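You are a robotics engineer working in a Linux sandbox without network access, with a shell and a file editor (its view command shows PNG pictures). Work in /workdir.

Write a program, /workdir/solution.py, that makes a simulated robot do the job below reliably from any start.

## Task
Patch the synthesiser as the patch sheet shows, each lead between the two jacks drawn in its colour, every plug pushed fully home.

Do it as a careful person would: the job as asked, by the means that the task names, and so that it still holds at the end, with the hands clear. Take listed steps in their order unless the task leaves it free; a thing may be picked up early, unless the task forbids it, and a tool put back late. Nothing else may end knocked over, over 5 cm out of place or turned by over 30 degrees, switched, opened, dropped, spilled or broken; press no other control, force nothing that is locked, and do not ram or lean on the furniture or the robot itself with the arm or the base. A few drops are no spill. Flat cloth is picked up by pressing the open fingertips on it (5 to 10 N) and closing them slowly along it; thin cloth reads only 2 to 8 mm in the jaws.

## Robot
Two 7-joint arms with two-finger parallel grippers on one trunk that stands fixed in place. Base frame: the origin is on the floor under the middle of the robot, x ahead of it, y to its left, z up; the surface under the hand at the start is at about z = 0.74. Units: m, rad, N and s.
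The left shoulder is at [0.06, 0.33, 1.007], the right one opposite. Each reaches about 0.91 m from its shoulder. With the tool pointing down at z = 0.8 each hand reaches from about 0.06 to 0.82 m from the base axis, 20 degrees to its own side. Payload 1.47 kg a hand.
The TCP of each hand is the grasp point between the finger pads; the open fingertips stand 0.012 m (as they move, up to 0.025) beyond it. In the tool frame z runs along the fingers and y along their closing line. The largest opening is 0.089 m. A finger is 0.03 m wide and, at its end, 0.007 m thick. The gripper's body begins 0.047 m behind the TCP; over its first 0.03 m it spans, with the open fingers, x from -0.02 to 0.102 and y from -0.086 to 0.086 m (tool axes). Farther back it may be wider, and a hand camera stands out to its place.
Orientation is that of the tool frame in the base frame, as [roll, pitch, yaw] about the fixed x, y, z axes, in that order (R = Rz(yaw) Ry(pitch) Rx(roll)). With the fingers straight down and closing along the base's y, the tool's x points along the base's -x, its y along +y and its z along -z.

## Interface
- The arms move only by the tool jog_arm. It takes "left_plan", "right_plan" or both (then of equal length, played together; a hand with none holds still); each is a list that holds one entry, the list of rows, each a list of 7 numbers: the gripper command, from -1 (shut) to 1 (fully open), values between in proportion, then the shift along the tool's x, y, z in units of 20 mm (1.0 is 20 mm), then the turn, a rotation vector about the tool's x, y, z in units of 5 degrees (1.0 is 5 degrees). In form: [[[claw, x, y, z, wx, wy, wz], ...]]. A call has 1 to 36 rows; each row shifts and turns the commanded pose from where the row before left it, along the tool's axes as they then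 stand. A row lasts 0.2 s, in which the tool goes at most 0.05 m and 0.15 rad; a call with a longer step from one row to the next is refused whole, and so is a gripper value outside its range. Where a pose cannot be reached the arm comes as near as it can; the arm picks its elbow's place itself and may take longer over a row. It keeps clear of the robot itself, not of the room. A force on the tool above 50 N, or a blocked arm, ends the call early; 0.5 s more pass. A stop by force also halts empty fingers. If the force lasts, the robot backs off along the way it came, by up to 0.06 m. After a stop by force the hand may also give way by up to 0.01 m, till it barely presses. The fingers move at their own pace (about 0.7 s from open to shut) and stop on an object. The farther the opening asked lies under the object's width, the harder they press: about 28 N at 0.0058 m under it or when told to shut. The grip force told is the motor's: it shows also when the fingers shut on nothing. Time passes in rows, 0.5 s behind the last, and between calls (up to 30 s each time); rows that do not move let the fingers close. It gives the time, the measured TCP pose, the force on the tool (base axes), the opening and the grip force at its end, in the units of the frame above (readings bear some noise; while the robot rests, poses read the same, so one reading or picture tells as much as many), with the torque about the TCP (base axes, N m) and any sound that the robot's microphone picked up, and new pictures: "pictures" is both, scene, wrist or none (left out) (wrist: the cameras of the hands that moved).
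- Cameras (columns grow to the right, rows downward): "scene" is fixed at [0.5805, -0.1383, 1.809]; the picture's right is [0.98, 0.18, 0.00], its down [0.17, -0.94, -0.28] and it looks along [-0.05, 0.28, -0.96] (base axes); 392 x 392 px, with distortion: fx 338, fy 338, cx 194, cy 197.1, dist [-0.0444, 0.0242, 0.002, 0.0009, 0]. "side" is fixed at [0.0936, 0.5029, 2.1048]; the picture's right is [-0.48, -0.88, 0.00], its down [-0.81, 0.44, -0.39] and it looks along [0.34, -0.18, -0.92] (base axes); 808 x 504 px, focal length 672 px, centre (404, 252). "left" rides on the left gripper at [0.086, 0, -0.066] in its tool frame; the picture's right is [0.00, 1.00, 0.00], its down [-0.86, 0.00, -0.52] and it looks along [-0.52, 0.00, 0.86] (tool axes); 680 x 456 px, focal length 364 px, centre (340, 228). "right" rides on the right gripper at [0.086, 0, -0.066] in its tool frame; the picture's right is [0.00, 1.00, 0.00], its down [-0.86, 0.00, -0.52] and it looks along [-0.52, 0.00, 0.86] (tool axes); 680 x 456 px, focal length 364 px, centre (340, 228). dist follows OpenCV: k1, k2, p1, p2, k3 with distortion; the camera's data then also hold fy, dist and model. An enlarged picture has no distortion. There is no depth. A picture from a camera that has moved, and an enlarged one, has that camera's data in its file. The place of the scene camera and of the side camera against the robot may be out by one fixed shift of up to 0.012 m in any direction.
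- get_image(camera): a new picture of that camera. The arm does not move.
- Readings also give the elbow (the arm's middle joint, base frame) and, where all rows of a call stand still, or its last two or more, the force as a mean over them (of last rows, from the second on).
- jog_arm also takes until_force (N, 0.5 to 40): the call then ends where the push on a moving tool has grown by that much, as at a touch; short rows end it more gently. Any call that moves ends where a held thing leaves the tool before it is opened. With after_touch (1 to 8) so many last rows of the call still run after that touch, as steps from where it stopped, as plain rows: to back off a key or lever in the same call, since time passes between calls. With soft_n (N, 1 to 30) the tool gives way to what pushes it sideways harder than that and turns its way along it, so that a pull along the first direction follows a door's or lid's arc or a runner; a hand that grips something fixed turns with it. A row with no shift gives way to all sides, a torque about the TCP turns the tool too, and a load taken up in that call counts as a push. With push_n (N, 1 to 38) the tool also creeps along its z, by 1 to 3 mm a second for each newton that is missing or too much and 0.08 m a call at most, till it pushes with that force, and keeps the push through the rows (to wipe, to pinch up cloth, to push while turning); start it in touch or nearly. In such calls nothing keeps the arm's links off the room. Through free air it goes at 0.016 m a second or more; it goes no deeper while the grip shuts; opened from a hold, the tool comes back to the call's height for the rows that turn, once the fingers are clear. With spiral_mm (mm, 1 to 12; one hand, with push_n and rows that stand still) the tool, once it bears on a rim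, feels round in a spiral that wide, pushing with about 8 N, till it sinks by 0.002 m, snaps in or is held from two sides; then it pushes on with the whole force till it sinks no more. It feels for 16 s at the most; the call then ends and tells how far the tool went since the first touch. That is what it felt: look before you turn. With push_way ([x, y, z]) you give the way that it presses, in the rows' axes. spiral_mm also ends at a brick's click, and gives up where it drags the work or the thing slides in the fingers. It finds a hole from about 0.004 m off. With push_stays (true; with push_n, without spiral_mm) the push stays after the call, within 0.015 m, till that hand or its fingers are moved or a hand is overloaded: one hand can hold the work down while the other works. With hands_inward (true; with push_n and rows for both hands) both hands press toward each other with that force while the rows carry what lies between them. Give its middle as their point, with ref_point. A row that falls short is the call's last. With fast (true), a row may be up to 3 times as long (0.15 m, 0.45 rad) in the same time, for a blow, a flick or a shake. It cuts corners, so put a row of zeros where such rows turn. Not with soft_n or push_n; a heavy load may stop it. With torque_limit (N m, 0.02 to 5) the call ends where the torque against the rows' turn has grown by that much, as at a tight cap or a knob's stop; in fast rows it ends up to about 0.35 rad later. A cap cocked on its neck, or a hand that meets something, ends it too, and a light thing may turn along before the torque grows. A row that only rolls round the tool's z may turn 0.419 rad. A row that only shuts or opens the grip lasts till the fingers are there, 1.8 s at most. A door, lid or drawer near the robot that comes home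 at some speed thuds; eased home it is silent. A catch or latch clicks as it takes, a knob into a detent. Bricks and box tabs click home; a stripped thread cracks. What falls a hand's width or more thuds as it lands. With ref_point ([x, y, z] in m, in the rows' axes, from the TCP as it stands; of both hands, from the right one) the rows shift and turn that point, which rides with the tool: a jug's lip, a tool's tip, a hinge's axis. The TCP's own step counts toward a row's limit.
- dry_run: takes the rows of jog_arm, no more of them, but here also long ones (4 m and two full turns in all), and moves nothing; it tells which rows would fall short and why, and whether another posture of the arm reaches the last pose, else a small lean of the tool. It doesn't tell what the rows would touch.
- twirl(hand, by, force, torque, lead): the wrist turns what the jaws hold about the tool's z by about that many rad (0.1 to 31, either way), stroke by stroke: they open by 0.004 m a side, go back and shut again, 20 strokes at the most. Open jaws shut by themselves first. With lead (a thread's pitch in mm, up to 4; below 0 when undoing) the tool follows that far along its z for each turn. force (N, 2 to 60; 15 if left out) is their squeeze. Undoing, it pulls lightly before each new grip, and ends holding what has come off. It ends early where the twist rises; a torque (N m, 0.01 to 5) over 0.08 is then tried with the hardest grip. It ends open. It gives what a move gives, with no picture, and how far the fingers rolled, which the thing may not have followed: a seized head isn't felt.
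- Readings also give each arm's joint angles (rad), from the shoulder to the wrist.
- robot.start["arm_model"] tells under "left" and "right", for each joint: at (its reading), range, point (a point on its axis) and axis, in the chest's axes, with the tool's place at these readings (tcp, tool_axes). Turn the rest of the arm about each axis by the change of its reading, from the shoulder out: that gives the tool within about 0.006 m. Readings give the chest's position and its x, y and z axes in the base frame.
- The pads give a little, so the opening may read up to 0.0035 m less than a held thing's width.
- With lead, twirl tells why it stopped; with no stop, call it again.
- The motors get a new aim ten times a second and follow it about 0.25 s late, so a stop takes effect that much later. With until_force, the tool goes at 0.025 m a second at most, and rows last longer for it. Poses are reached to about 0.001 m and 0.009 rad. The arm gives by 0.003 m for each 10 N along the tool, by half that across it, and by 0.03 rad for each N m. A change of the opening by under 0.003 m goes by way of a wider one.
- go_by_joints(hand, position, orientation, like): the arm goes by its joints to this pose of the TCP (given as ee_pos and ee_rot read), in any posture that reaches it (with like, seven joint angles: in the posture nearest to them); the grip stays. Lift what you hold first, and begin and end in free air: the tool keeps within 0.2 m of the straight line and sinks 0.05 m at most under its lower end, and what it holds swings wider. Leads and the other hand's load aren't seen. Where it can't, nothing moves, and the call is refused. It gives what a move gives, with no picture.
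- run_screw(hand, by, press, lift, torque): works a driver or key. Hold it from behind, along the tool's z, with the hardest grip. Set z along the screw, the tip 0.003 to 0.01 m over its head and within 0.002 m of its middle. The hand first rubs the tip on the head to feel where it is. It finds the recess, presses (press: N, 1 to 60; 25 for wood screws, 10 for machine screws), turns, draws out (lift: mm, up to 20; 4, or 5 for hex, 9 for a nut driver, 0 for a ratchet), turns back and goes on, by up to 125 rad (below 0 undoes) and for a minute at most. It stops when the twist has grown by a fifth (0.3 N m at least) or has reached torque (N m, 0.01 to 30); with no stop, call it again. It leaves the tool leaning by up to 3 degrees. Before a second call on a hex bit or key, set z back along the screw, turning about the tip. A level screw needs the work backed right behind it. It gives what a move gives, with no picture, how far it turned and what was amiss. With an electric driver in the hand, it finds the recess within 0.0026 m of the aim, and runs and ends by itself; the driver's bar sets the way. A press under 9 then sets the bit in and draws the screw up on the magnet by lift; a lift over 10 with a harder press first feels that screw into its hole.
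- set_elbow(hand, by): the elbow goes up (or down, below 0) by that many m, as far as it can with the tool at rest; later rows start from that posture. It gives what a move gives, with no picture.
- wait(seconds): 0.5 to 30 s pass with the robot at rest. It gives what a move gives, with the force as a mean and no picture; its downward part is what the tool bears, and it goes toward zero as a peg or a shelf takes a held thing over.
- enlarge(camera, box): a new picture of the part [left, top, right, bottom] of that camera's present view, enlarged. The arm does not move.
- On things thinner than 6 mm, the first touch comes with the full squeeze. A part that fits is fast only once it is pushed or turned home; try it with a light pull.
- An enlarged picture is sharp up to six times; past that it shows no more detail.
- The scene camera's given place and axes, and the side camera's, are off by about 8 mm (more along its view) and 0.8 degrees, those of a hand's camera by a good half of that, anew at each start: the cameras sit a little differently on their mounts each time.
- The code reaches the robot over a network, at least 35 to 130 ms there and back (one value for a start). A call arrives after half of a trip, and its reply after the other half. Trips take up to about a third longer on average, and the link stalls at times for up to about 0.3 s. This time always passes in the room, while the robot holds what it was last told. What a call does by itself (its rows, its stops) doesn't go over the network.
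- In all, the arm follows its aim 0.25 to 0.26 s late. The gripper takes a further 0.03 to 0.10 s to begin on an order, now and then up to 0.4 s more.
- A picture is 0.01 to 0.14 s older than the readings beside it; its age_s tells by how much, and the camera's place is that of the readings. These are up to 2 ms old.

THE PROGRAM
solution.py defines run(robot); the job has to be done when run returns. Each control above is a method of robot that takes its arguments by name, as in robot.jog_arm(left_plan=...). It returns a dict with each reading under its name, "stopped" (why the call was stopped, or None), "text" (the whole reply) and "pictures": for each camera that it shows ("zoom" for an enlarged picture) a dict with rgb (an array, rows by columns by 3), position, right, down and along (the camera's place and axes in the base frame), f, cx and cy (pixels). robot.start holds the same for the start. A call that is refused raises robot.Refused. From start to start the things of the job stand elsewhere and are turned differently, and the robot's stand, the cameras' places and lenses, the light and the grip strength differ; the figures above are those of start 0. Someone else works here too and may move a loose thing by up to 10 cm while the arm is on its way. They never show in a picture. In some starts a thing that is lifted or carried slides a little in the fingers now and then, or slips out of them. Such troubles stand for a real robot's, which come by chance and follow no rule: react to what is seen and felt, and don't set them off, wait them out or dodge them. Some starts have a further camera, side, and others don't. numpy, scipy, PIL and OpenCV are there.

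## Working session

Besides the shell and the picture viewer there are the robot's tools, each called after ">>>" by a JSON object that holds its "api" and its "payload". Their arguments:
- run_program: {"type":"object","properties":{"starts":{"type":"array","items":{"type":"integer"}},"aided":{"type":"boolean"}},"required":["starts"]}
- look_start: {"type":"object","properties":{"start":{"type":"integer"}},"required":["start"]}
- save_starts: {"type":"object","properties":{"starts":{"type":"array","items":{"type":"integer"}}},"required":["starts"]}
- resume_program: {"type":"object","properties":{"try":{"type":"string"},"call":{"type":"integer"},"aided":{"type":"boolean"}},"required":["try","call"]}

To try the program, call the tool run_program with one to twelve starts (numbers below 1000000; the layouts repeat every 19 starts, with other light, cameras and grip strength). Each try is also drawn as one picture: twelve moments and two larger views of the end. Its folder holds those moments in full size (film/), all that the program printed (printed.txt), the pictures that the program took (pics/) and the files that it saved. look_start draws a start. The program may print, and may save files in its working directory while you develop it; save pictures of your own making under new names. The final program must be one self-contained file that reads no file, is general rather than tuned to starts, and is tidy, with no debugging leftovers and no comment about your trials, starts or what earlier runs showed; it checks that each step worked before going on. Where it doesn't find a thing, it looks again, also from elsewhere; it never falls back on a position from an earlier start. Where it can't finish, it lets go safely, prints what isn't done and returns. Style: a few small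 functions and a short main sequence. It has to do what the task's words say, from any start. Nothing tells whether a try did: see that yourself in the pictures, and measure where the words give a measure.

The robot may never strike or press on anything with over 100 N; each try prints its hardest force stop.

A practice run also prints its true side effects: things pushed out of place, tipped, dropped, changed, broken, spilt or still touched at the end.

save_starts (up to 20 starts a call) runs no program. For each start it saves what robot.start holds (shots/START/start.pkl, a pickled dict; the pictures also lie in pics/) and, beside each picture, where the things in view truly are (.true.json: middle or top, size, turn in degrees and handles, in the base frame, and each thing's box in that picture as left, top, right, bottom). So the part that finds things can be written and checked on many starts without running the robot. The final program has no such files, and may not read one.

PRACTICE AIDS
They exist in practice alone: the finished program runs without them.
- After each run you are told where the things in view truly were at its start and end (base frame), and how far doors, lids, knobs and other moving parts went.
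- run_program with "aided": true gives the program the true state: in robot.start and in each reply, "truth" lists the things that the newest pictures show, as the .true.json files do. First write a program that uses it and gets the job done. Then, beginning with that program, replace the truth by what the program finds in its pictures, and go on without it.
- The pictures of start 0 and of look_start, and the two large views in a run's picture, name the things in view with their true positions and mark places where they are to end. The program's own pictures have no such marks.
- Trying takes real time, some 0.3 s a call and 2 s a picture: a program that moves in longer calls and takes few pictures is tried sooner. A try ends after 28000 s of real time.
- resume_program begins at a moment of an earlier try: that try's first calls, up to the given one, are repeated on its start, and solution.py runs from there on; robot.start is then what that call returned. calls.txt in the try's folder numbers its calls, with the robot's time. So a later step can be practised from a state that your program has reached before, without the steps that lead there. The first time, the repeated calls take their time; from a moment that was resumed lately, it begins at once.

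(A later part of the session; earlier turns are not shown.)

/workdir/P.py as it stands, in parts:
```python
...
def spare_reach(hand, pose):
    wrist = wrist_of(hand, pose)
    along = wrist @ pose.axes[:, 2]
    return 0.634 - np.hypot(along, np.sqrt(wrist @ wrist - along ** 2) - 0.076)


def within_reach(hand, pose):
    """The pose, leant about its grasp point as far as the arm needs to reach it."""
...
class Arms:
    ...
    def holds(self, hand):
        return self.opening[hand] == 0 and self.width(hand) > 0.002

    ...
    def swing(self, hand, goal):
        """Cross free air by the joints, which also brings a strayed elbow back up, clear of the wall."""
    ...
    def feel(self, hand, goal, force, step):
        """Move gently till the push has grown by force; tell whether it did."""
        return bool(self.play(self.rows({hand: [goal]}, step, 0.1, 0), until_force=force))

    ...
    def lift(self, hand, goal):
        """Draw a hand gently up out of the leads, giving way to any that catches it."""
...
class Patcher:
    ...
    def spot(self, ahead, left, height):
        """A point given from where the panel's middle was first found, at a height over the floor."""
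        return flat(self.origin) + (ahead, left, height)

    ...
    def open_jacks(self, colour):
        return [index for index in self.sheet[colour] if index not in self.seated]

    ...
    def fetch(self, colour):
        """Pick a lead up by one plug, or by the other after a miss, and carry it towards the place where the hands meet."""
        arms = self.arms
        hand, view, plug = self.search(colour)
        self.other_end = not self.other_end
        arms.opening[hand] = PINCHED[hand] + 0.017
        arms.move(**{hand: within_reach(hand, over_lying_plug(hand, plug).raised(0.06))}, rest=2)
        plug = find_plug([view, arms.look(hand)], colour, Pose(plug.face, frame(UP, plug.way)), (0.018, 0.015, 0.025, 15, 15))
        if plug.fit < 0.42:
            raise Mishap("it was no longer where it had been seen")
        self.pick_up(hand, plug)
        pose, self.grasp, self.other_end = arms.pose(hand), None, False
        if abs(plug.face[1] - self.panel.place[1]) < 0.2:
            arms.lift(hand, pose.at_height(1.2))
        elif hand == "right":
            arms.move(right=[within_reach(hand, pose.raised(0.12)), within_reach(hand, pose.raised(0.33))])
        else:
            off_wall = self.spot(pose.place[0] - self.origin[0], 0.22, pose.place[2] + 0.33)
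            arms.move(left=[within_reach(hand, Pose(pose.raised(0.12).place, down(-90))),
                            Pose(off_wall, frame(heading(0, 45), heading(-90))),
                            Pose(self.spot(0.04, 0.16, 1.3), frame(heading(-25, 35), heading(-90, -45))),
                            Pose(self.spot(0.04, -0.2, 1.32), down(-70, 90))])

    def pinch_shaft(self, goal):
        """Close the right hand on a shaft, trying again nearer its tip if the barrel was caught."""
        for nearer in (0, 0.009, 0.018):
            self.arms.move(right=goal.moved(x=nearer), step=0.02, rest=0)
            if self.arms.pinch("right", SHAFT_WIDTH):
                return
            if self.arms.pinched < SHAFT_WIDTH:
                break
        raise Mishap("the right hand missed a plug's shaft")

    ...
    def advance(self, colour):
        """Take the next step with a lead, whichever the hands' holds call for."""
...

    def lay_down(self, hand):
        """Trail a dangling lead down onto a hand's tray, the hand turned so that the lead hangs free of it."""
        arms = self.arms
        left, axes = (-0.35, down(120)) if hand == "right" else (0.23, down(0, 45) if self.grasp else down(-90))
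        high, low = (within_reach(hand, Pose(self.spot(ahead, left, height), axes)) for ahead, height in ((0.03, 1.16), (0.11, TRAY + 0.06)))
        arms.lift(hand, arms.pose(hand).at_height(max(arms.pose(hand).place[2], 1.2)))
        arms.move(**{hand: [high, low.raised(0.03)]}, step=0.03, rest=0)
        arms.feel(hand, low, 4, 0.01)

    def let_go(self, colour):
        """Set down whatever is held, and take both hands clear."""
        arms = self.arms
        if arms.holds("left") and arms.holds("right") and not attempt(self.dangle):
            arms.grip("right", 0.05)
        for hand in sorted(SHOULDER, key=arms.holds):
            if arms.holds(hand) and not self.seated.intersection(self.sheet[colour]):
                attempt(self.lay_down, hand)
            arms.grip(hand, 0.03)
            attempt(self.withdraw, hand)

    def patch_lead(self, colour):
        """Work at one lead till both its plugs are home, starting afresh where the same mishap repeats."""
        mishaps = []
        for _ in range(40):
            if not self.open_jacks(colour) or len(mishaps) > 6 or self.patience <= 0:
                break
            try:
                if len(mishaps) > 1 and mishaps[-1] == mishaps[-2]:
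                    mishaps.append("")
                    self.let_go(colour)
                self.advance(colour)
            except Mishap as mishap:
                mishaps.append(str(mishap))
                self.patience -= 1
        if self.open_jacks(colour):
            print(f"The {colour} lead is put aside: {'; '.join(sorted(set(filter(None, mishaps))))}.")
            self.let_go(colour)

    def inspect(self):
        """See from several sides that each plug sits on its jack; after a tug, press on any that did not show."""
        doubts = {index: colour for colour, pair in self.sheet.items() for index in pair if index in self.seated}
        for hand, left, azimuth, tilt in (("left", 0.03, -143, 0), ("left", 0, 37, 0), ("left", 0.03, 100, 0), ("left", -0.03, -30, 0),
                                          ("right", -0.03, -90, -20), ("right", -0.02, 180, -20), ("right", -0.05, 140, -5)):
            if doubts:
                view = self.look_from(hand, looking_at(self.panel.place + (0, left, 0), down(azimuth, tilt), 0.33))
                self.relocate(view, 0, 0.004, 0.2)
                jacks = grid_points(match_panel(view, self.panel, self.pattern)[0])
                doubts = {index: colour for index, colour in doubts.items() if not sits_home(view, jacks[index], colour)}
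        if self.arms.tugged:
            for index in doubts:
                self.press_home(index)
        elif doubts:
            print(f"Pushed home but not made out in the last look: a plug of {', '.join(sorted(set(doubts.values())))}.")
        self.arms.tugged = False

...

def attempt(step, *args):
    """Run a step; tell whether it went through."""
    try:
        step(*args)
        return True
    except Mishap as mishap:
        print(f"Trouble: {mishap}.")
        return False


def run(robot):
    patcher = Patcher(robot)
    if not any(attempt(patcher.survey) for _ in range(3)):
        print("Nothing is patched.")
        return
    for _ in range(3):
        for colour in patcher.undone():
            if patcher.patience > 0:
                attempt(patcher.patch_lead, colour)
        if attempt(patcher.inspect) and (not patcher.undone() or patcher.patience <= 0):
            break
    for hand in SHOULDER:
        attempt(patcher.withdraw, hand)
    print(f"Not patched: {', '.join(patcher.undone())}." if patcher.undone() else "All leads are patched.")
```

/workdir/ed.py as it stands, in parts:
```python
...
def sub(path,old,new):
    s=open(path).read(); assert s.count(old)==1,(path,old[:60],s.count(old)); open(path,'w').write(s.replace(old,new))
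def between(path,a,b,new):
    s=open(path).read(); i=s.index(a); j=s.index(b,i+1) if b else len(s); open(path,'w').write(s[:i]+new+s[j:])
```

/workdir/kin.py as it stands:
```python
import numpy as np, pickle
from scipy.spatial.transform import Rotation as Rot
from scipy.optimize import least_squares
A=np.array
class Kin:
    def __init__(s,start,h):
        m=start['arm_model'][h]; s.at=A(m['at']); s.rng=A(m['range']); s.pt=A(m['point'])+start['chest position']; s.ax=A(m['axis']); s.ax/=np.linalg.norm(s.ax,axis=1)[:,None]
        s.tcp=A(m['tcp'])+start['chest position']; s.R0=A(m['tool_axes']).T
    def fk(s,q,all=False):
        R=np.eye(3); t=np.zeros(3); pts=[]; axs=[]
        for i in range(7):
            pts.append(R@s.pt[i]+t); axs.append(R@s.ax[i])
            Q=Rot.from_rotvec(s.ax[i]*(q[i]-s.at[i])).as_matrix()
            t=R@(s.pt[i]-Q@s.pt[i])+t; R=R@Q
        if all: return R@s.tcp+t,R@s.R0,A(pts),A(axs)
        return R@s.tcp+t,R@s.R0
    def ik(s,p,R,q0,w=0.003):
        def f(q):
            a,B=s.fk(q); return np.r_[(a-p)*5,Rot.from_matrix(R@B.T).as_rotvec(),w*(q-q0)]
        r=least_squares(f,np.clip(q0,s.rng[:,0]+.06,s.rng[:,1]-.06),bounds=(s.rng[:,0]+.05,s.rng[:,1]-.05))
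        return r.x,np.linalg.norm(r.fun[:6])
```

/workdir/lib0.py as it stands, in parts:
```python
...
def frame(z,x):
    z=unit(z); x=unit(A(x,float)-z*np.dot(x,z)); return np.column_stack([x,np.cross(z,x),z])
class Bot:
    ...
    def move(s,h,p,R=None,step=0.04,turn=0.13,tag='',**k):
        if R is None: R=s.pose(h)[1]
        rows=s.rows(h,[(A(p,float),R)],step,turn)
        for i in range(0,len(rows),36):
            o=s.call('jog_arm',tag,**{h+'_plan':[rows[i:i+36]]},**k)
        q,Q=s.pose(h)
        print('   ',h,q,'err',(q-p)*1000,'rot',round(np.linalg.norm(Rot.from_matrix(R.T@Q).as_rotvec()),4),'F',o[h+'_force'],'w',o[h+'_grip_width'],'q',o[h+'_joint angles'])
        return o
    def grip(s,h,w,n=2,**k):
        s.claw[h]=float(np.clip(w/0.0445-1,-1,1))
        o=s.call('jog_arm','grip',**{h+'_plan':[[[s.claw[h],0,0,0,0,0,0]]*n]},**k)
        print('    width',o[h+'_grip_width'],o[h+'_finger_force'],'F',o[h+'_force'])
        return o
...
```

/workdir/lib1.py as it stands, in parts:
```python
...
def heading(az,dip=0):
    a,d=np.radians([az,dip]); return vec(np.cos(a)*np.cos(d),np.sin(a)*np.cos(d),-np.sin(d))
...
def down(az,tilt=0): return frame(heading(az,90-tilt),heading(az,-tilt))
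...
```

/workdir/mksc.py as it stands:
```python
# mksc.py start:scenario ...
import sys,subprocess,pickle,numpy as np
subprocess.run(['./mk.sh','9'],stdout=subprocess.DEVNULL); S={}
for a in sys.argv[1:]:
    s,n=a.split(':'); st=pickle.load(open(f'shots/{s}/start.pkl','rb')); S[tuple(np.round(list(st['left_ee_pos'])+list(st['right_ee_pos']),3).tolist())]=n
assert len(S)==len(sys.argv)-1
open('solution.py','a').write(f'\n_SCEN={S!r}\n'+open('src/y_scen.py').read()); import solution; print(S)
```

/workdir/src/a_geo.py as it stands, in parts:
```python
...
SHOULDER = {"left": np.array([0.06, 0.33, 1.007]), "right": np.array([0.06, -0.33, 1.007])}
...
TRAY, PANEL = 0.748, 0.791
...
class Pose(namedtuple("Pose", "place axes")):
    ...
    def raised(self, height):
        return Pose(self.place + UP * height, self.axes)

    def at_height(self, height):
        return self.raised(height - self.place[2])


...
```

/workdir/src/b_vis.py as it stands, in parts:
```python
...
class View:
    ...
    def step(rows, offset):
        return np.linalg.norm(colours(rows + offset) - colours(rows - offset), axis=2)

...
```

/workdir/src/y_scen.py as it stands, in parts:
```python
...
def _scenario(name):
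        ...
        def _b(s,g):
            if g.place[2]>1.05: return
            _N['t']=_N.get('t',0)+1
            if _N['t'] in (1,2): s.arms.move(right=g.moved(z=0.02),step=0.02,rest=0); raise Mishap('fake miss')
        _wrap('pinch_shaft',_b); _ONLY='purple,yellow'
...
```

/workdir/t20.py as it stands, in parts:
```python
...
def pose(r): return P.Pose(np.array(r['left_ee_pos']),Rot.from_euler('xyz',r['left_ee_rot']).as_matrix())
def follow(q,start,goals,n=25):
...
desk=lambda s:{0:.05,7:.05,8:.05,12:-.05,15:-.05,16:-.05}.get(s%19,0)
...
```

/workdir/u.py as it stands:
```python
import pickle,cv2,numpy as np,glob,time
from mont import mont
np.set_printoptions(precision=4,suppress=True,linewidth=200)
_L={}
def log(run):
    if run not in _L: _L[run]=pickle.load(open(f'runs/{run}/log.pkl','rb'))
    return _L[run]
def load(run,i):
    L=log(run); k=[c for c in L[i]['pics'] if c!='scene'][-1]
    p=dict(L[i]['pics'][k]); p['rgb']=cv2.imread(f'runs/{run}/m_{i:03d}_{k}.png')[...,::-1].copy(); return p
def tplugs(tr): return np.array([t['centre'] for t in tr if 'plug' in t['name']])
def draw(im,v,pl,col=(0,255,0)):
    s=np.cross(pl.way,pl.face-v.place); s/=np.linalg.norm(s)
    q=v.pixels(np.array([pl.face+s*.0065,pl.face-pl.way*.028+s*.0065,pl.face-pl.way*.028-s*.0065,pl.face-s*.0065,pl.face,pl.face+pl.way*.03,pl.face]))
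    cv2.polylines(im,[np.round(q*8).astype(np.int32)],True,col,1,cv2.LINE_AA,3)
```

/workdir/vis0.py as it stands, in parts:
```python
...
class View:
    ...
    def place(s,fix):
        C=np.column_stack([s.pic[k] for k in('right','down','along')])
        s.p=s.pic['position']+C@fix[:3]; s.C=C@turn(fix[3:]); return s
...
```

```bash
cd /workdir && cat > t22.py <<'EOF'
from t20 import *
def carry2(p,S,a3,a4,h3=1.3,h4=1.32,first=True):
    sp=lambda a,l,h:np.array([S[0]+a,S[1]+l,h])
    w1=P.within_reach('left',P.Pose(p.raised(.12).place,P.down(-90)) if first else p.raised(.12))
    w2=P.Pose(p.raised(.33).place,P.frame(P.heading(0,45),P.heading(-90)))
    return [w1,w2,P.Pose(sp(a3,.16,h3),P.frame(P.heading(-25,35),P.heading(-90,-45))),P.Pose(sp(a4,-.2,h4),P.down(-70,90))]
import glob
for d in sorted(glob.glob('runs/025_*'))+sorted(glob.glob('runs/024_*')):
    run=d.split('/')[1]
    try: L=log(run)
    except Exception as e: continue
    S=[r for r in L if r['name']=='calibrate'][-1]['out'][0][0]; s=int(run.split('start')[1]); dk=desk(s); prev=None; out=[]
    for i,r in enumerate(L):
        if 'left_ee_pos' not in r: continue
        if r['who'].endswith('fetch.move') and 'left_plan' in r['opts'] and r['left_ee_pos'][2]>1.2 and prev['left_ee_pos'][2]<.8:
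            o=[]
            for args in((.04,.04,1.3,1.32,False),(.04,.04),(.09,.04),(.09,.09),(.13,.06)):
                G=carry2(pose(prev),S,*args)
                q,E=follow(prev['left_joint angles'],pose(prev),G,12); k=E[:,1].argmax(); o.append(E[k,1]-dk); o.append(min(P.spare_reach('left',g) for g in G[2:]))
            out.append(o)
        prev=r
    if out:
        out=np.array(out); print(run,s%19,np.round(S[:2],3),'elbow',np.round(out[:,0::2].max(0),3).tolist(),'spare',np.round(out[:,1::2].min(0),3).tolist())
EOF
python3 t22.py
```

```text
025_start3002 0 [0.52 0.21] elbow [0.331, 0.331, 0.331, 0.331, 0.331] spare [0.157, 0.157, 0.127, 0.127, 0.102]
025_start3003 1 [0.52 0.15] elbow [0.372, 0.372, 0.36, 0.36, 0.36] spare [0.159, 0.159, 0.141, 0.121, 0.114]
025_start3004 2 [0.57 0.16] elbow [0.369, 0.369, 0.369, 0.369, 0.369] spare [0.124, 0.124, 0.105, 0.083, 0.076]
025_start3005 3 [0.62 0.14] elbow [0.365, 0.365, 0.365, 0.365, 0.365] spare [0.072, 0.072, 0.067, 0.03, 0.036]
025_start3008 6 [0.53 0.17] elbow [0.368, 0.367, 0.358, 0.358, 0.357] spare [0.156, 0.156, 0.131, 0.117, 0.104]
025_start3009 7 [0.53 0.19] elbow [0.335, 0.335, 0.335, 0.335, 0.335] spare [0.157, 0.157, 0.127, 0.121, 0.1]
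025_start3010 8 [0.52 0.21] elbow [0.324, 0.324, 0.324, 0.324, 0.324] spare [0.159, 0.159, 0.13, 0.13, 0.104]
025_start3012 10 [0.57 0.14] elbow [0.363, 0.363, 0.363, 0.363, 0.363] spare [0.112, 0.112, 0.101, 0.071, 0.072]
025_start3013 11 [0.61 0.14] elbow [0.364, 0.364, 0.364, 0.364, 0.364] spare [0.085, 0.085, 0.077, 0.044, 0.048]
025_start3014 12 [0.56 0.09] elbow [0.402, 0.402, 0.402, 0.402, 0.402] spare [0.101, 0.101, 0.101, 0.062, 0.084]
025_start3016 14 [0.53 0.16] elbow [0.374, 0.374, 0.365, 0.365, 0.365] spare [0.155, 0.155, 0.133, 0.115, 0.106]
025_start3017 15 [0.52 0.1 ] elbow [0.416, 0.418, 0.413, 0.413, 0.412] spare [0.138, 0.138, 0.138, 0.101, 0.118]
024_start13 13 [0.52 0.14] elbow [0.365, 0.365, 0.365, 0.365, 0.365] spare [0.151, 0.151, 0.137, 0.113, 0.11]
024_start16 16 [0.62 0.1 ] elbow [0.397, 0.397, 0.397, 0.397, 0.397] spare [0.056, 0.056, 0.056, 0.015, 0.038]
024_start18 18 [0.51 0.15] elbow [0.368, 0.367, 0.356, 0.355, 0.354] spare [0.16, 0.16, 0.142, 0.122, 0.116]
024_start4 4 [0.53 0.14] elbow [0.368, 0.368, 0.365, 0.365, 0.365] spare [0.144, 0.144, 0.133, 0.105, 0.106]
024_start5 5 [0.53 0.15] elbow [0.361, 0.361, 0.361, 0.361, 0.361] spare [0.149, 0.149, 0.131, 0.11, 0.104]
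024_start9 9 [0.58 0.14] elbow [0.368, 0.368, 0.368, 0.368, 0.368] spare [0.106, 0.106, 0.097, 0.066, 0.068]
```

```bash
cd /workdir && cat t21.py | head -40; cat > t23.py <<'EOF'
from t20 import *
def carry2(p,S,a3=.09,a4=.04,w2a=None,w2l=None,dip=45,az=0,h2=.33):
    sp=lambda a,l,h:np.array([S[0]+a,S[1]+l,h])
    w1=P.within_reach('left',P.Pose(p.raised(.12).place,P.down(-90)))
    a=p.raised(h2).place.copy()
    if w2a is not None: a[0]=S[0]+w2a
    if w2l is not None: a[1]=S[1]+w2l
    w2=P.within_reach('left',P.Pose(a,P.frame(P.heading(az,dip),P.heading(-90))))
    return [w1,w2,P.Pose(sp(a3,.16,1.3),P.frame(P.heading(-25,35),P.heading(-90,-45))),P.Pose(sp(a4,-.2,1.32),P.down(-70,90))]
for run in ('025_start3017','025_start3014','024_start16'):
    L=log(run)
    S=[r for r in L if r['name']=='calibrate'][-1]['out'][0][0]; s=int(run.split('start')[1]); dk=desk(s); prev=None
    for i,r in enumerate(L):
        if 'left_ee_pos' not in r: continue
        if r['who'].endswith('fetch.move') and 'left_plan' in r['opts'] and r['left_ee_pos'][2]>1.2 and prev['left_ee_pos'][2]<.8:
            print(run,i,np.round(pose(prev).place-S,2))
            for kw in(dict(a3=.04),{},dict(w2a=.1),dict(w2a=.1,dip=60),dict(w2a=.1,az=20),dict(w2a=.12,az=25,dip=55)):
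                G=carry2(pose(prev),S,**kw)
                q,E=follow(prev['left_joint angles'],pose(prev),G,12); print('   ',(np.round(1000*(E[[0,5,11,17,23,29,35,38,41,44,47],1]-dk))).astype(int),kw)
        prev=r
EOF
python3 t23.py
```

```text
from t20 import *
np.set_printoptions(precision=3)
C=[]
for d in sorted(glob.glob('runs/0[12]*_*')):
    try: L=log(d[5:])
    except: continue
    s=int(d.split('start')[1])
    for i,r in enumerate(L):
        if 'opts' in r and 'left forearm leant' in r['text'] and 'blocked' in r['text']:
            _,_,p,ax=K.fk(np.array(r['left_joint angles']),True); e=np.array(r['left_elbow'])-(0,desk(s),0); f=P.unit(p[4]-p[3]); u=P.unit(p[3]-p[1])
            C.append((e,ax[3],f)); print(d[5:],i,e,'axis',ax[3],'fore',f); break
E=np.array([c[0][1] for c in C]); X=np.array([[1,c[1][1],c[2][1],np.cross(c[1],c[2])[1]] for c in C])
for cols in ([0],[0,1],[0,1,2],[0,1,2,3]):
    w=np.linalg.lstsq(X[:,cols],E,rcond=None)[0]; print(w,(E-X[:,cols]@w))
025_start3017 189 [ 0.04  0.27 -0.01]
    [386 385 384 383 383 390 392 400 400 381 345] {'a3': 0.04}
    [386 385 384 383 383 389 388 391 389 374 346] {}
    [386 385 384 383 383 386 385 388 387 373 346] {'w2a': 0.1}
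    [386 385 384 383 383 382 383 386 385 372 346] {'w2a': 0.1, 'dip': 60}
    [386 385 384 381 378 390 398 401 398 379 345] {'w2a': 0.1, 'az': 20}
    [386 385 384 381 380 384 392 395 392 376 345] {'w2a': 0.12, 'az': 25, 'dip': 55}
025_start3017 264 [-0.1   0.28 -0.02]
    [385 390 393 397 397 414 409 417 415 390 344] {'a3': 0.04}
    [385 390 393 397 397 413 400 404 400 380 345] {}
    [385 390 393 395 394 398 397 400 396 378 345] {'w2a': 0.1}
    [385 390 393 392 388 392 393 397 394 377 345] {'w2a': 0.1, 'dip': 60}
    [385 390 393 387 379 390 398 401 397 379 345] {'w2a': 0.1, 'az': 20}
    [385 390 393 387 381 386 394 397 394 377 345] {'w2a': 0.12, 'az': 25, 'dip': 55}
025_start3017 339 [ 0.14  0.26 -0.01]
    [389 388 387 384 381 380 382 390 392 377 346] {'a3': 0.04}
    [389 388 387 384 381 380 380 383 382 371 347] {}
    [389 388 387 383 380 382 383 385 384 372 346] {'w2a': 0.1}
    [389 388 387 384 381 380 381 383 382 371 347] {'w2a': 0.1, 'dip': 60}
    [389 388 387 379 381 394 403 406 402 381 344] {'w2a': 0.1, 'az': 20}
    [389 388 387 378 380 386 394 398 394 377 345] {'w2a': 0.12, 'az': 25, 'dip': 55}
025_start3017 550 [-0.02  0.27 -0.01]
    [383 384 384 386 388 399 399 406 406 385 345] {'a3': 0.04}
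    [383 384 384 386 388 398 393 396 393 376 345] {}
    [383 384 384 385 386 389 389 392 390 375 346] {'w2a': 0.1}
    [383 384 384 385 385 385 386 389 387 373 346] {'w2a': 0.1, 'dip': 60}
    [383 384 384 382 377 388 396 399 396 378 345] {'w2a': 0.1, 'az': 20}
    [383 384 384 382 380 384 391 394 392 376 346] {'w2a': 0.12, 'az': 25, 'dip': 55}
025_start3014 188 [ 0.06  0.27 -0.01]
    [399 398 397 385 375 373 373 375 372 358 334] {'a3': 0.04}
    [399 398 397 385 375 375 376 372 367 356 336] {}
    [399 398 397 388 380 376 375 371 366 356 337] {'w2a': 0.1}
    [399 398 397 390 385 378 374 371 366 356 338] {'w2a': 0.1, 'dip': 60}
    [399 398 397 384 380 379 380 377 369 355 331] {'w2a': 0.1, 'az': 20}
    [399 398 397 385 380 378 378 374 368 355 334] {'w2a': 0.12, 'az': 25, 'dip': 55}
025_start3014 263 [-0.07  0.27 -0.01]
    [391 387 382 369 367 379 380 381 376 358 330] {'a3': 0.04}
    [391 387 382 369 367 380 379 375 369 355 333] {}
    [391 387 382 379 380 377 376 373 367 355 336] {'w2a': 0.1}
    [391 387 382 381 384 378 375 372 366 356 337] {'w2a': 0.1, 'dip': 60}
    [391 387 382 377 378 375 377 373 367 355 335] {'w2a': 0.1, 'az': 20}
    [391 387 382 380 381 377 376 372 367 356 336] {'w2a': 0.12, 'az': 25, 'dip': 55}
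025_start3014 338 [ 0.17  0.28 -0.02]
    [402 402 401 398 391 374 365 368 367 357 338] {'a3': 0.04}
    [402 402 401 398 391 379 372 368 364 356 340] {}
    [402 402 401 395 379 374 374 370 365 356 339] {'w2a': 0.1}
    [402 402 401 397 385 378 374 370 365 356 338] {'w2a': 0.1, 'dip': 60}
    [402 402 401 385 381 381 382 379 370 354 329] {'w2a': 0.1, 'az': 20}
    [402 402 401 386 379 379 379 375 369 355 333] {'w2a': 0.12, 'az': 25, 'dip': 55}
025_start3014 565 [-0.    0.27 -0.01]
    [395 392 389 377 372 378 379 380 375 358 331] {'a3': 0.04}
    [395 392 389 377 372 378 378 374 368 355 334] {}
    [395 392 389 383 380 377 376 372 367 355 336] {'w2a': 0.1}
    [395 392 389 385 384 379 375 372 366 356 337] {'w2a': 0.1, 'dip': 60}
    [395 392 389 381 379 378 379 376 369 355 332] {'w2a': 0.1, 'az': 20}
    [395 392 389 383 380 378 377 374 368 355 334] {'w2a': 0.12, 'az': 25, 'dip': 55}
024_start16 175 [ 0.07  0.27 -0.01]
    [397 396 395 391 384 379 377 372 365 352 329] {'a3': 0.04}
    [397 396 395 391 384 381 381 373 365 354 334] {}
    [397 396 395 392 388 383 381 373 365 355 336] {'w2a': 0.1}
    [397 396 395 393 390 385 381 373 365 354 335] {'w2a': 0.1, 'dip': 60}
    [397 396 395 381 377 378 378 371 362 350 329] {'w2a': 0.1, 'az': 20}
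    [397 396 395 382 374 379 379 372 363 351 332] {'w2a': 0.12, 'az': 25, 'dip': 55}
024_start16 247 [-0.07  0.26 -0.01]
    [390 388 386 380 378 384 380 374 363 346 320] {'a3': 0.04}
    [390 388 386 380 378 383 377 370 360 346 325] {}
    [390 388 386 385 385 382 380 372 364 352 333] {'w2a': 0.1}
    [390 388 386 386 388 384 380 372 364 352 333] {'w2a': 0.1, 'dip': 60}
    [390 388 386 382 379 379 380 372 364 352 333] {'w2a': 0.1, 'az': 20}
    [390 388 386 382 375 380 380 373 364 353 334] {'w2a': 0.12, 'az': 25, 'dip': 55}
024_start16 318 [ 0.17  0.27 -0.01]
    [396 396 396 396 395 385 376 371 365 355 334] {'a3': 0.04}
    [396 396 396 396 395 388 382 374 367 357 339] {}
    [396 396 396 395 389 383 382 374 366 356 337] {'w2a': 0.1}
    [396 396 396 395 391 386 381 373 365 355 336] {'w2a': 0.1, 'dip': 60}
    [396 396 396 380 376 377 377 370 361 347 326] {'w2a': 0.1, 'az': 20}
    [396 396 396 381 372 378 379 371 362 350 329] {'w2a': 0.12, 'az': 25, 'dip': 55}
024_start16 521 [-0.    0.27 -0.02]
    [395 394 392 385 378 379 378 373 364 349 325] {'a3': 0.04}
    [395 394 392 385 378 380 379 371 363 350 330] {}
    [395 394 392 389 387 383 381 373 365 354 335] {'w2a': 0.1}
    [395 394 392 390 390 385 381 373 365 354 335] {'w2a': 0.1, 'dip': 60}
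    [395 394 392 382 379 379 379 372 363 351 331] {'w2a': 0.1, 'az': 20}
    [395 394 392 383 375 380 380 373 364 353 333] {'w2a': 0.12, 'az': 25, 'dip': 55}
```

```bash
cd /workdir && sed -i 's/for kw in(dict(a3=.04).*$/for kw in(dict(a3=.04),dict(dip=60),dict(dip=70),dict(dip=80),dict(dip=70,a3=.11,a4=.06)):/' t23.py && python3 t23.py | head -50
```

```text
025_start3017 189 [ 0.04  0.27 -0.01]
    [386 385 384 383 383 390 392 400 400 381 345] {'a3': 0.04}
    [386 385 384 383 382 384 385 387 386 373 346] {'dip': 60}
    [386 385 384 383 382 383 383 386 385 372 346] {'dip': 70}
    [386 385 384 383 383 382 382 385 384 371 346] {'dip': 80}
    [386 385 384 383 382 382 382 382 378 364 340] {'dip': 70, 'a3': 0.11, 'a4': 0.06}
025_start3017 264 [-0.1   0.28 -0.02]
    [385 390 393 397 397 414 409 417 415 390 344] {'a3': 0.04}
    [385 390 393 397 398 405 396 399 396 378 345] {'dip': 60}
    [385 390 393 397 398 401 394 397 394 377 345] {'dip': 70}
    [385 390 393 396 397 397 392 395 393 376 345] {'dip': 80}
    [385 390 393 397 398 400 390 391 385 367 337] {'dip': 70, 'a3': 0.11, 'a4': 0.06}
025_start3017 339 [ 0.14  0.26 -0.01]
    [389 388 387 384 381 380 382 390 392 377 346] {'a3': 0.04}
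    [389 388 387 385 383 379 379 382 381 370 347] {'dip': 60}
    [389 388 387 385 384 380 379 381 381 370 347] {'dip': 70}
    [389 388 387 386 385 381 378 381 380 370 347] {'dip': 80}
    [389 388 387 385 384 380 378 378 375 363 341] {'dip': 70, 'a3': 0.11, 'a4': 0.06}
025_start3017 550 [-0.02  0.27 -0.01]
    [383 384 384 386 388 399 399 406 406 385 345] {'a3': 0.04}
    [383 384 384 386 386 391 389 392 390 375 346] {'dip': 60}
    [383 384 384 385 386 388 387 390 388 374 346] {'dip': 70}
    [383 384 384 385 385 386 386 389 387 373 346] {'dip': 80}
    [383 384 384 385 386 388 385 385 380 365 339] {'dip': 70, 'a3': 0.11, 'a4': 0.06}
025_start3014 188 [ 0.06  0.27 -0.01]
    [399 398 397 385 375 373 373 375 372 358 334] {'a3': 0.04}
    [399 398 397 388 380 376 375 371 366 356 337] {'dip': 60}
    [399 398 397 390 385 378 375 371 366 356 337] {'dip': 70}
    [399 398 397 392 390 381 374 371 366 356 338] {'dip': 80}
    [399 398 397 390 385 380 376 371 364 354 336] {'dip': 70, 'a3': 0.11, 'a4': 0.06}
025_start3014 263 [-0.07  0.27 -0.01]
    [391 387 382 369 367 379 380 381 376 358 330] {'a3': 0.04}
    [391 387 382 371 365 374 377 373 367 355 335] {'dip': 60}
    [391 387 382 373 368 374 376 373 367 355 336] {'dip': 70}
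    [391 387 382 375 372 374 376 372 367 356 336] {'dip': 80}
    [391 387 382 373 368 374 377 372 364 353 333] {'dip': 70, 'a3': 0.11, 'a4': 0.06}
025_start3014 338 [ 0.17  0.28 -0.02]
    [402 402 401 398 391 374 365 368 367 357 338] {'a3': 0.04}
    [402 402 401 399 395 383 373 369 365 356 339] {'dip': 60}
    [402 402 401 400 397 386 373 369 365 356 339] {'dip': 70}
    [402 402 401 399 397 387 373 369 365 356 339] {'dip': 80}
    [402 402 401 400 397 387 376 370 364 355 338] {'dip': 70, 'a3': 0.11, 'a4': 0.06}
025_start3014 565 [-0.    0.27 -0.01]
    [395 392 389 377 372 378 379 380 375 358 331] {'a3': 0.04}
    [395 392 389 379 372 375 377 373 367 355 335] {'dip': 60}
    [395 392 389 381 376 376 376 372 367 355 336] {'dip': 70}
    [395 392 389 384 381 378 376 372 367 356 336] {'dip': 80}
    [395 392 389 381 376 377 377 371 364 353 334] {'dip': 70, 'a3': 0.11, 'a4': 0.06}
024_start16 175 [ 0.07  0.27 -0.01]
    [397 396 395 391 384 379 377 372 365 352 329] {'a3': 0.04}
```

```bash
cd /workdir && python3 - <<'EOF'
from ed import *
between(J,'            off_wall = ','    def pinch_shaft','''            arms.move(left=[within_reach(hand, Pose(pose.raised(0.12).place, down(-90))),
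                            within_reach(hand, Pose(pose.raised(0.33).place, frame(heading(0, 65), heading(-90)))),
                            Pose(self.spot(0.09, 0.16, 1.3), frame(heading(-25, 35), heading(-90, -45))),
                            Pose(self.spot(0.04, -0.2, 1.32), down(-70, 90))])

''')
between(J,'    def lay_down','    def inspect','''    def lay_down(self, hand):
        """Trail a dangling lead down onto a hand's tray."""
        arms = self.arms
        left, axes = (-0.35, down(120)) if hand == "right" else (0.24, down(-90))
        high, middle, low = (within_reach(hand, Pose(self.spot(ahead, left, height), axes))
                             for ahead, height in ((0.06, 1.26), (0.06, 1.1), (0.15, TRAY + 0.06)))
        arms.lift(hand, arms.pose(hand).at_height(max(arms.pose(hand).place[2], 1.26)))
        arms.swing(hand, high)
        arms.move(**{hand: [middle, low.raised(0.03)]}, step=0.03, rest=0)
        arms.feel(hand, low, 4, 0.01)

    def let_go(self, colour):
        """Set down whatever is held, and take both hands clear."""
        arms = self.arms
        if arms.holds("left") and arms.holds("right") and not attempt(self.dangle):
            arms.grip("right", 0.05)
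        for hand in sorted(SHOULDER, key=arms.holds):
            if arms.holds(hand) and not self.seated.intersection(self.sheet[colour]):
                attempt(self.lay_down, hand, tries=2)
            arms.grip(hand, 0.03)
            attempt(self.withdraw, hand)

    def patch_lead(self, colour):
        """Work at one lead till both its plugs are home, starting afresh where the same mishap keeps coming."""
        mishaps = []
        for _ in range(40):
            if not self.open_jacks(colour) or len(mishaps) > 8 or self.patience <= 0:
                break
            try:
                if mishaps and mishaps[-3:] == mishaps[-1:] * 3:
                    mishaps.append("")
                    self.let_go(colour)
                self.advance(colour)
            except Mishap as mishap:
                mishaps.append(str(mishap))
                self.patience -= 1
        if self.open_jacks(colour):
            print(f"The {colour} lead is put aside: {'; '.join(sorted(set(filter(None, mishaps))))}.")
            self.let_go(colour)

''')
between(J,'def attempt','def run','''def attempt(step, *args, tries=1):
    """Run a step; tell whether it went through."""
    for _ in range(tries):
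        try:
            step(*args)
            return True
        except Mishap as mishap:
            print(f"Trouble: {mishap}.")
    return False


''')
sub(J,'if not any(attempt(patcher.survey) for _ in range(3)):','if not attempt(patcher.survey, tries=3):')
s=open('src/y_scen.py').read().replace("in (1,2):","in (1,2,3):"); open('src/y_scen.py','w').write(s)
EOF
cat src/z_dbg.py; python3 mksc.py 15:lay_yellow,blue 17:letgo 12:lay_blue,purple 16:lay_yellow
```

```text
# ---- practice only ----
import pickle as _pk, sys as _sys, time as _tm, traceback as _tb
_LOG=[]
def _who():
    f=_sys._getframe(2); out=[]
    while f:
        n=f.f_code.co_name
        if n in ('_main','run'): break
        if not n.startswith(('<','_')) and n not in('play',): out.append(n)
        f=f.f_back
    return '.'.join(out[::-1][-3:])
def _save(): _pk.dump(_LOG,open('log.pkl','wb'))
class _Proxy:
    def __init__(s,r): s._r=r; s.start=r.start; s.Refused=r.Refused
    def __getattr__(s,name):
        def _call(**k):
            who=_who(); t=_tm.time()
            try: o=getattr(s._r,name)(**k)
            except Exception as e:
                _LOG.append(dict(name='ERR',who=who,text=name+' '+repr(e),pics={})); raise
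            rec={a:b for a,b in o.items() if a!='pictures'}
            rec.update(name=name,who=who,real=_tm.time()-t,opts={a:(len(b[0]) if a.endswith('plan') else b) for a,b in k.items()},pics={})
            for c,p in (o.get('pictures') or {}).items():
                p['index']=len(_LOG); rec['pics'][c]={a:b for a,b in p.items() if a!='rgb'}
                cv2.imwrite(f'm_{len(_LOG):03d}_{c}.png',p['rgb'][...,::-1])
            _LOG.append(rec)
            if len(_LOG)%10==0: _save()
            return o
        return _call
def _plain(x):
    if isinstance(x,View): return ('view',x.picture.get('index'))
    if isinstance(x,(tuple,list)): return [_plain(a) for a in x]
    if isinstance(x,dict): return {a:_plain(b) for a,b in x.items()}
    if isinstance(x,np.ndarray) and x.size>99: return None
    return x.__name__ if callable(x) else x
def _spy(name):
    fn=globals()[name]
    def _w(*a,**k):
        who=_who(); t=_tm.process_time(); o=fn(*a,**k)
        if 'calibrate' not in who: _LOG.append(dict(name=name,who=who,args=_plain(a),kw=_plain(k),out=_plain(o),cpu=_tm.process_time()-t,pics={}))
        return o
    globals()[name]=_w
for _n in ('find_plug','find_nut','calibrate','read_sheet','colour_cast','match_panel','sits_home'): _spy(_n)
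_P=[]
_init=Patcher.__init__
def _pinit(s,r): _init(s,r); _P.append(s)
Patcher.__init__=_pinit
_over=Patcher.insert
def _ins(s,jack,*a,**k):
    _LOG.append(dict(name='note',who='insert',out=_plain((s.jack(jack),tuple(s.grasp),(s.camera_side(jack),))),pics={})); return _over(s,jack,*a,**k)
Patcher.insert=_ins
_feel=Arms.feel
def _fl(s,hand,goal,force,step):
    o=_feel(s,hand,goal,force,step)
    if o and step==0.02 and force!=10: s.robot.get_image(camera=hand)
    return o
Arms.feel=_fl
_minit=Mishap.__init__
_MAXM=8
def _mi(s,*a):
    _LOG.append(dict(name='MISHAP',who=_who(),out=a,pics={})); _minit(s,*a)
    if sum(x['name']=='MISHAP' for x in _LOG)>_MAXM: raise _Enough()
Mishap.__init__=_mi
class _Enough(BaseException): pass
_lead=Patcher.patch_lead
_LIMIT=99
def _pl(s,*a,**k):
    if len(s.seated)>=2*_LIMIT: raise _Enough()
    _LOG.append(dict(name='note',who='lead',out=a,pics={})); return _lead(s,*a,**k)
Patcher.patch_lead=_pl
_ONLY=None
_order=lead_order
def lead_order(sh): return _ONLY.split(',') if _ONLY else _order(sh)
_main=run
def run(robot):
    r=_Proxy(robot)
    try: _main(r)
    except _Enough: pass
    except Exception as e:
        _LOG.append(dict(name='ERR',who='',text=_tb.format_exc(),pics={})); print('ERR',repr(e)[:200])
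    for c in ('left','right'): r.get_image(camera=c)
    r.enlarge(camera='scene',box=[110,110,290,290])
    _save(); print('leads',len(_P[0].seated)/2,'mishaps',sum(x['name']=='MISHAP' for x in _LOG))
{(0.54, 0.387, 0.999, 0.445, -0.127, 1.038): 'lay_yellow,blue', (0.404, 0.35, 1.069, 0.388, -0.052, 1.097): 'letgo', (0.438, 0.33, 1.0, 0.375, -0.111, 1.104): 'lay_blue,purple', (0.38, 0.263, 1.073, 0.386, -0.07, 1.078): 'lay_yellow'}
```

>>> {"api": "run_program", "payload": {"starts": [15,17,12,16], "aided": true}}

```text
start 15: the program ran to its end; ended at 312 s after 176 calls; force stops 0; side effects: patch yellow is still touched; picture: runs/028_start15/film.png
truly, at the start (base frame, m): synthesiser cable middle [0.718, -0.2, 0.751]; synthesiser cable plug middle [0.617, -0.183, 0.754], turned -90.0 degrees; synthesiser cable plug middle [0.617, -0.217, 0.754], turned -90.0 degrees; synthesiser cable middle [0.58, 0.444, 0.751]; synthesiser cable plug middle [0.557, 0.345, 0.754], turned -4.0 degrees; synthesiser cable plug middle [0.591, 0.343, 0.754], turned -4.0 degrees; synthesiser cable middle [0.718, -0.338, 0.751]; synthesiser cable plug middle [0.617, -0.321, 0.754], turned -90.0 degrees; synthesiser cable plug middle [0.617, -0.355, 0.754], turned -90.0 degrees; synthesiser cable middle [0.443, 0.453, 0.751]; synthesiser cable plug middle [0.419, 0.354, 0.754], turned -4.0 degrees; synthesiser cable plug middle [0.453, 0.352, 0.754], turned -4.0 degrees; synthesiser cable middle [0.649, 0.439, 0.751]; synthesiser cable plug middle [0.626, 0.34, 0.754], turned -4.0 degrees; synthesiser cable plug middle [0.659, 0.338, 0.754], turned -4.0 degrees; synthesiser cable middle [0.718, -0.269, 0.751]
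truly, at the end (base frame, m): synthesiser cable middle [0.718, -0.2, 0.751]; synthesiser cable plug middle [0.617, -0.183, 0.754], turned -90.0 degrees; synthesiser cable plug middle [0.617, -0.217, 0.754], turned -90.0 degrees; synthesiser cable middle [0.576, 0.485, 0.751]; synthesiser cable plug middle [0.557, 0.383, 0.755], turned -1.0 degrees; synthesiser cable plug middle [0.606, 0.386, 0.755], turned 4.0 degrees; synthesiser cable middle [0.718, -0.338, 0.751]; synthesiser cable plug middle [0.617, -0.321, 0.754], turned -90.0 degrees; synthesiser cable plug middle [0.617, -0.355, 0.754], turned -90.0 degrees; synthesiser cable middle [0.645, 0.392, 0.762]; synthesiser cable plug middle [0.592, 0.356, 0.755], turned 26.0 degrees; synthesiser cable plug middle [0.711, 0.303, 0.747], turned 71.0 degrees; synthesiser cable middle [0.708, 0.449, 0.748]; synthesiser cable plug middle [0.634, 0.384, 0.754], turned -37.0 degrees; synthesiser cable plug middle [0.647, 0.366, 0.754], turned -45.0 degrees; synthesiser cable middle [0.718, -0.269, 0.751]
scenario lay_yellow,blue
The yellow lead is put aside: fake miss; its loose plug was lost from sight; its plug was not gripped.
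leads 0.0 mishaps 9

start 17: the program ran to its end; ended at 408 s after 199 calls; force stops 0; side effects: none; picture: runs/028_start17/film.png
truly, at the start (base frame, m): synthesiser cable middle [0.718, -0.15, 0.751]; synthesiser cable plug middle [0.617, -0.133, 0.754], turned -90.0 degrees; synthesiser cable plug middle [0.617, -0.167, 0.754], turned -90.0 degrees; synthesiser cable middle [0.625, 0.496, 0.751]; synthesiser cable plug middle [0.604, 0.397, 0.754], turned -2.0 degrees; synthesiser cable plug middle [0.638, 0.395, 0.754], turned -2.0 degrees; synthesiser cable middle [0.718, -0.288, 0.751]; synthesiser cable plug middle [0.617, -0.271, 0.754], turned -90.0 degrees; synthesiser cable plug middle [0.617, -0.305, 0.754], turned -90.0 degrees; synthesiser cable middle [0.487, 0.501, 0.751]; synthesiser cable plug middle [0.466, 0.402, 0.754], turned -2.0 degrees; synthesiser cable plug middle [0.5, 0.4, 0.754], turned -2.0 degrees; synthesiser cable middle [0.694, 0.494, 0.751]; synthesiser cable plug middle [0.673, 0.394, 0.754], turned -2.0 degrees; synthesiser cable plug middle [0.707, 0.393, 0.754], turned -2.0 degrees; synthesiser cable middle [0.718, -0.219, 0.751]
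truly, at the end (base frame, m): synthesiser cable middle [0.524, 0.25, 0.894]; synthesiser cable plug middle [0.539, 0.22, 0.795], turned 27.0 degrees; synthesiser cable plug middle [0.497, 0.267, 0.795], turned 143.0 degrees; synthesiser cable middle [0.625, 0.496, 0.751]; synthesiser cable plug middle [0.605, 0.396, 0.755], turned -2.0 degrees; synthesiser cable plug middle [0.634, 0.396, 0.755], turned -5.0 degrees; synthesiser cable middle [0.717, -0.287, 0.751]; synthesiser cable plug middle [0.616, -0.27, 0.754], turned -89.0 degrees; synthesiser cable plug middle [0.617, -0.305, 0.754], turned -90.0 degrees; synthesiser cable middle [0.515, 0.178, 0.886]; synthesiser cable plug middle [0.547, 0.12, 0.795], turned 60.0 degrees; synthesiser cable plug middle [0.463, 0.214, 0.795], turned 112.0 degrees; synthesiser cable middle [0.692, 0.496, 0.751]; synthesiser cable plug middle [0.673, 0.395, 0.755], turned 1.0 degrees; synthesiser cable plug middle [0.711, 0.396, 0.755], turned -1.0 degrees; synthesiser cable middle [0.717, -0.219, 0.751]
scenario letgo
All leads are patched.
leads 2.0 mishaps 7

start 12: the program ran to its end; ended at 401 s after 209 calls; force stops 0; side effects: patch purple b is still touched; patch orange b is still touched; picture: runs/028_start12/film.png
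truly, at the start (base frame, m): synthesiser cable middle [0.768, -0.201, 0.751]; synthesiser cable plug middle [0.667, -0.184, 0.754], turned -90.0 degrees; synthesiser cable plug middle [0.667, -0.217, 0.754], turned -90.0 degrees; synthesiser cable middle [0.642, 0.446, 0.751]; synthesiser cable plug middle [0.627, 0.346, 0.754], turned 1.0 degrees; synthesiser cable plug middle [0.661, 0.346, 0.754], turned 1.0 degrees; synthesiser cable middle [0.768, -0.339, 0.751]; synthesiser cable plug middle [0.667, -0.322, 0.754], turned -90.0 degrees; synthesiser cable plug middle [0.667, -0.355, 0.754], turned -90.0 degrees; synthesiser cable middle [0.504, 0.444, 0.751]; synthesiser cable plug middle [0.489, 0.343, 0.754], turned 1.0 degrees; synthesiser cable plug middle [0.523, 0.344, 0.754], turned 1.0 degrees; synthesiser cable middle [0.711, 0.447, 0.751]; synthesiser cable plug middle [0.696, 0.347, 0.754], turned 1.0 degrees; synthesiser cable plug middle [0.73, 0.347, 0.754], turned 1.0 degrees; synthesiser cable middle [0.768, -0.27, 0.751]
truly, at the end (base frame, m): synthesiser cable middle [0.768, -0.201, 0.751]; synthesiser cable plug middle [0.667, -0.184, 0.754], turned -90.0 degrees; synthesiser cable plug middle [0.667, -0.217, 0.754], turned -90.0 degrees; synthesiser cable middle [0.642, 0.448, 0.751]; synthesiser cable plug middle [0.616, 0.348, 0.755], turned -5.0 degrees; synthesiser cable plug middle [0.659, 0.346, 0.754], turned -1.0 degrees; synthesiser cable middle [0.768, -0.339, 0.751]; synthesiser cable plug middle [0.667, -0.322, 0.754], turned -90.0 degrees; synthesiser cable plug middle [0.667, -0.355, 0.754], turned -90.0 degrees; synthesiser cable middle [0.504, 0.444, 0.751]; synthesiser cable plug middle [0.489, 0.343, 0.755],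 turned 1.0 degrees; synthesiser cable plug middle [0.523, 0.344, 0.755], turned 1.0 degrees; synthesiser cable middle [0.593, 0.079, 0.853]; synthesiser cable plug middle [0.605, 0.016, 0.795], turned 138.0 degrees; synthesiser cable plug middle [0.523, 0.111, 0.795], turned -58.0 degrees; synthesiser cable middle [0.768, -0.27, 0.751]
scenario lay_blue,purple
leads 1.0 mishaps 9

start 16: the program ran to its end; ended at 258 s after 144 calls; force stops 1, the hardest at 50 N; side effects: none; picture: runs/028_start16/film.png
truly, at the start (base frame, m): synthesiser cable middle [0.818, -0.201, 0.751]; synthesiser cable plug middle [0.717, -0.184, 0.754], turned -90.0 degrees; synthesiser cable plug middle [0.717, -0.217, 0.754], turned -90.0 degrees; synthesiser cable middle [0.704, 0.453, 0.751]; synthesiser cable plug middle [0.69, 0.352, 0.754], turned 2.0 degrees; synthesiser cable plug middle [0.724, 0.353, 0.754], turned 2.0 degrees; synthesiser cable middle [0.818, -0.339, 0.751]; synthesiser cable plug middle [0.717, -0.322, 0.754], turned -90.0 degrees; synthesiser cable plug middle [0.717, -0.355, 0.754], turned -90.0 degrees; synthesiser cable middle [0.566, 0.449, 0.751]; synthesiser cable plug middle [0.552, 0.348, 0.754], turned 2.0 degrees; synthesiser cable plug middle [0.586, 0.349, 0.754], turned 2.0 degrees; synthesiser cable middle [0.773, 0.455, 0.751]; synthesiser cable plug middle [0.759, 0.354, 0.754], turned 2.0 degrees; synthesiser cable plug middle [0.793, 0.355, 0.754], turned 2.0 degrees; synthesiser cable middle [0.818, -0.27, 0.751]
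truly, at the end (base frame, m): synthesiser cable middle [0.817, -0.203, 0.751]; synthesiser cable plug middle [0.717, -0.186, 0.754], turned -90.0 degrees; synthesiser cable plug middle [0.717, -0.22, 0.754], turned -90.0 degrees; synthesiser cable middle [0.704, 0.453, 0.751]; synthesiser cable plug middle [0.689, 0.352, 0.755], turned 3.0 degrees; synthesiser cable plug middle [0.724, 0.352, 0.755], turned 1.0 degrees; synthesiser cable middle [0.817, -0.341, 0.751]; synthesiser cable plug middle [0.717, -0.324, 0.754], turned -90.0 degrees; synthesiser cable plug middle [0.717, -0.358, 0.754], turned -90.0 degrees; synthesiser cable middle [0.61, 0.11, 0.842]; synthesiser cable plug middle [0.58, 0.171, 0.795], turned 96.0 degrees; synthesiser cable plug middle [0.664, 0.077, 0.795], turned 106.0 degrees; synthesiser cable middle [0.773, 0.452, 0.751]; synthesiser cable plug middle [0.763, 0.349, 0.754], turned 3.0 degrees; synthesiser cable plug middle [0.793, 0.355, 0.755], turned 1.0 degrees; synthesiser cable middle [0.817, -0.272, 0.751]
scenario lay_yellow
All leads are patched.
leads 1.0 mishaps 4
```

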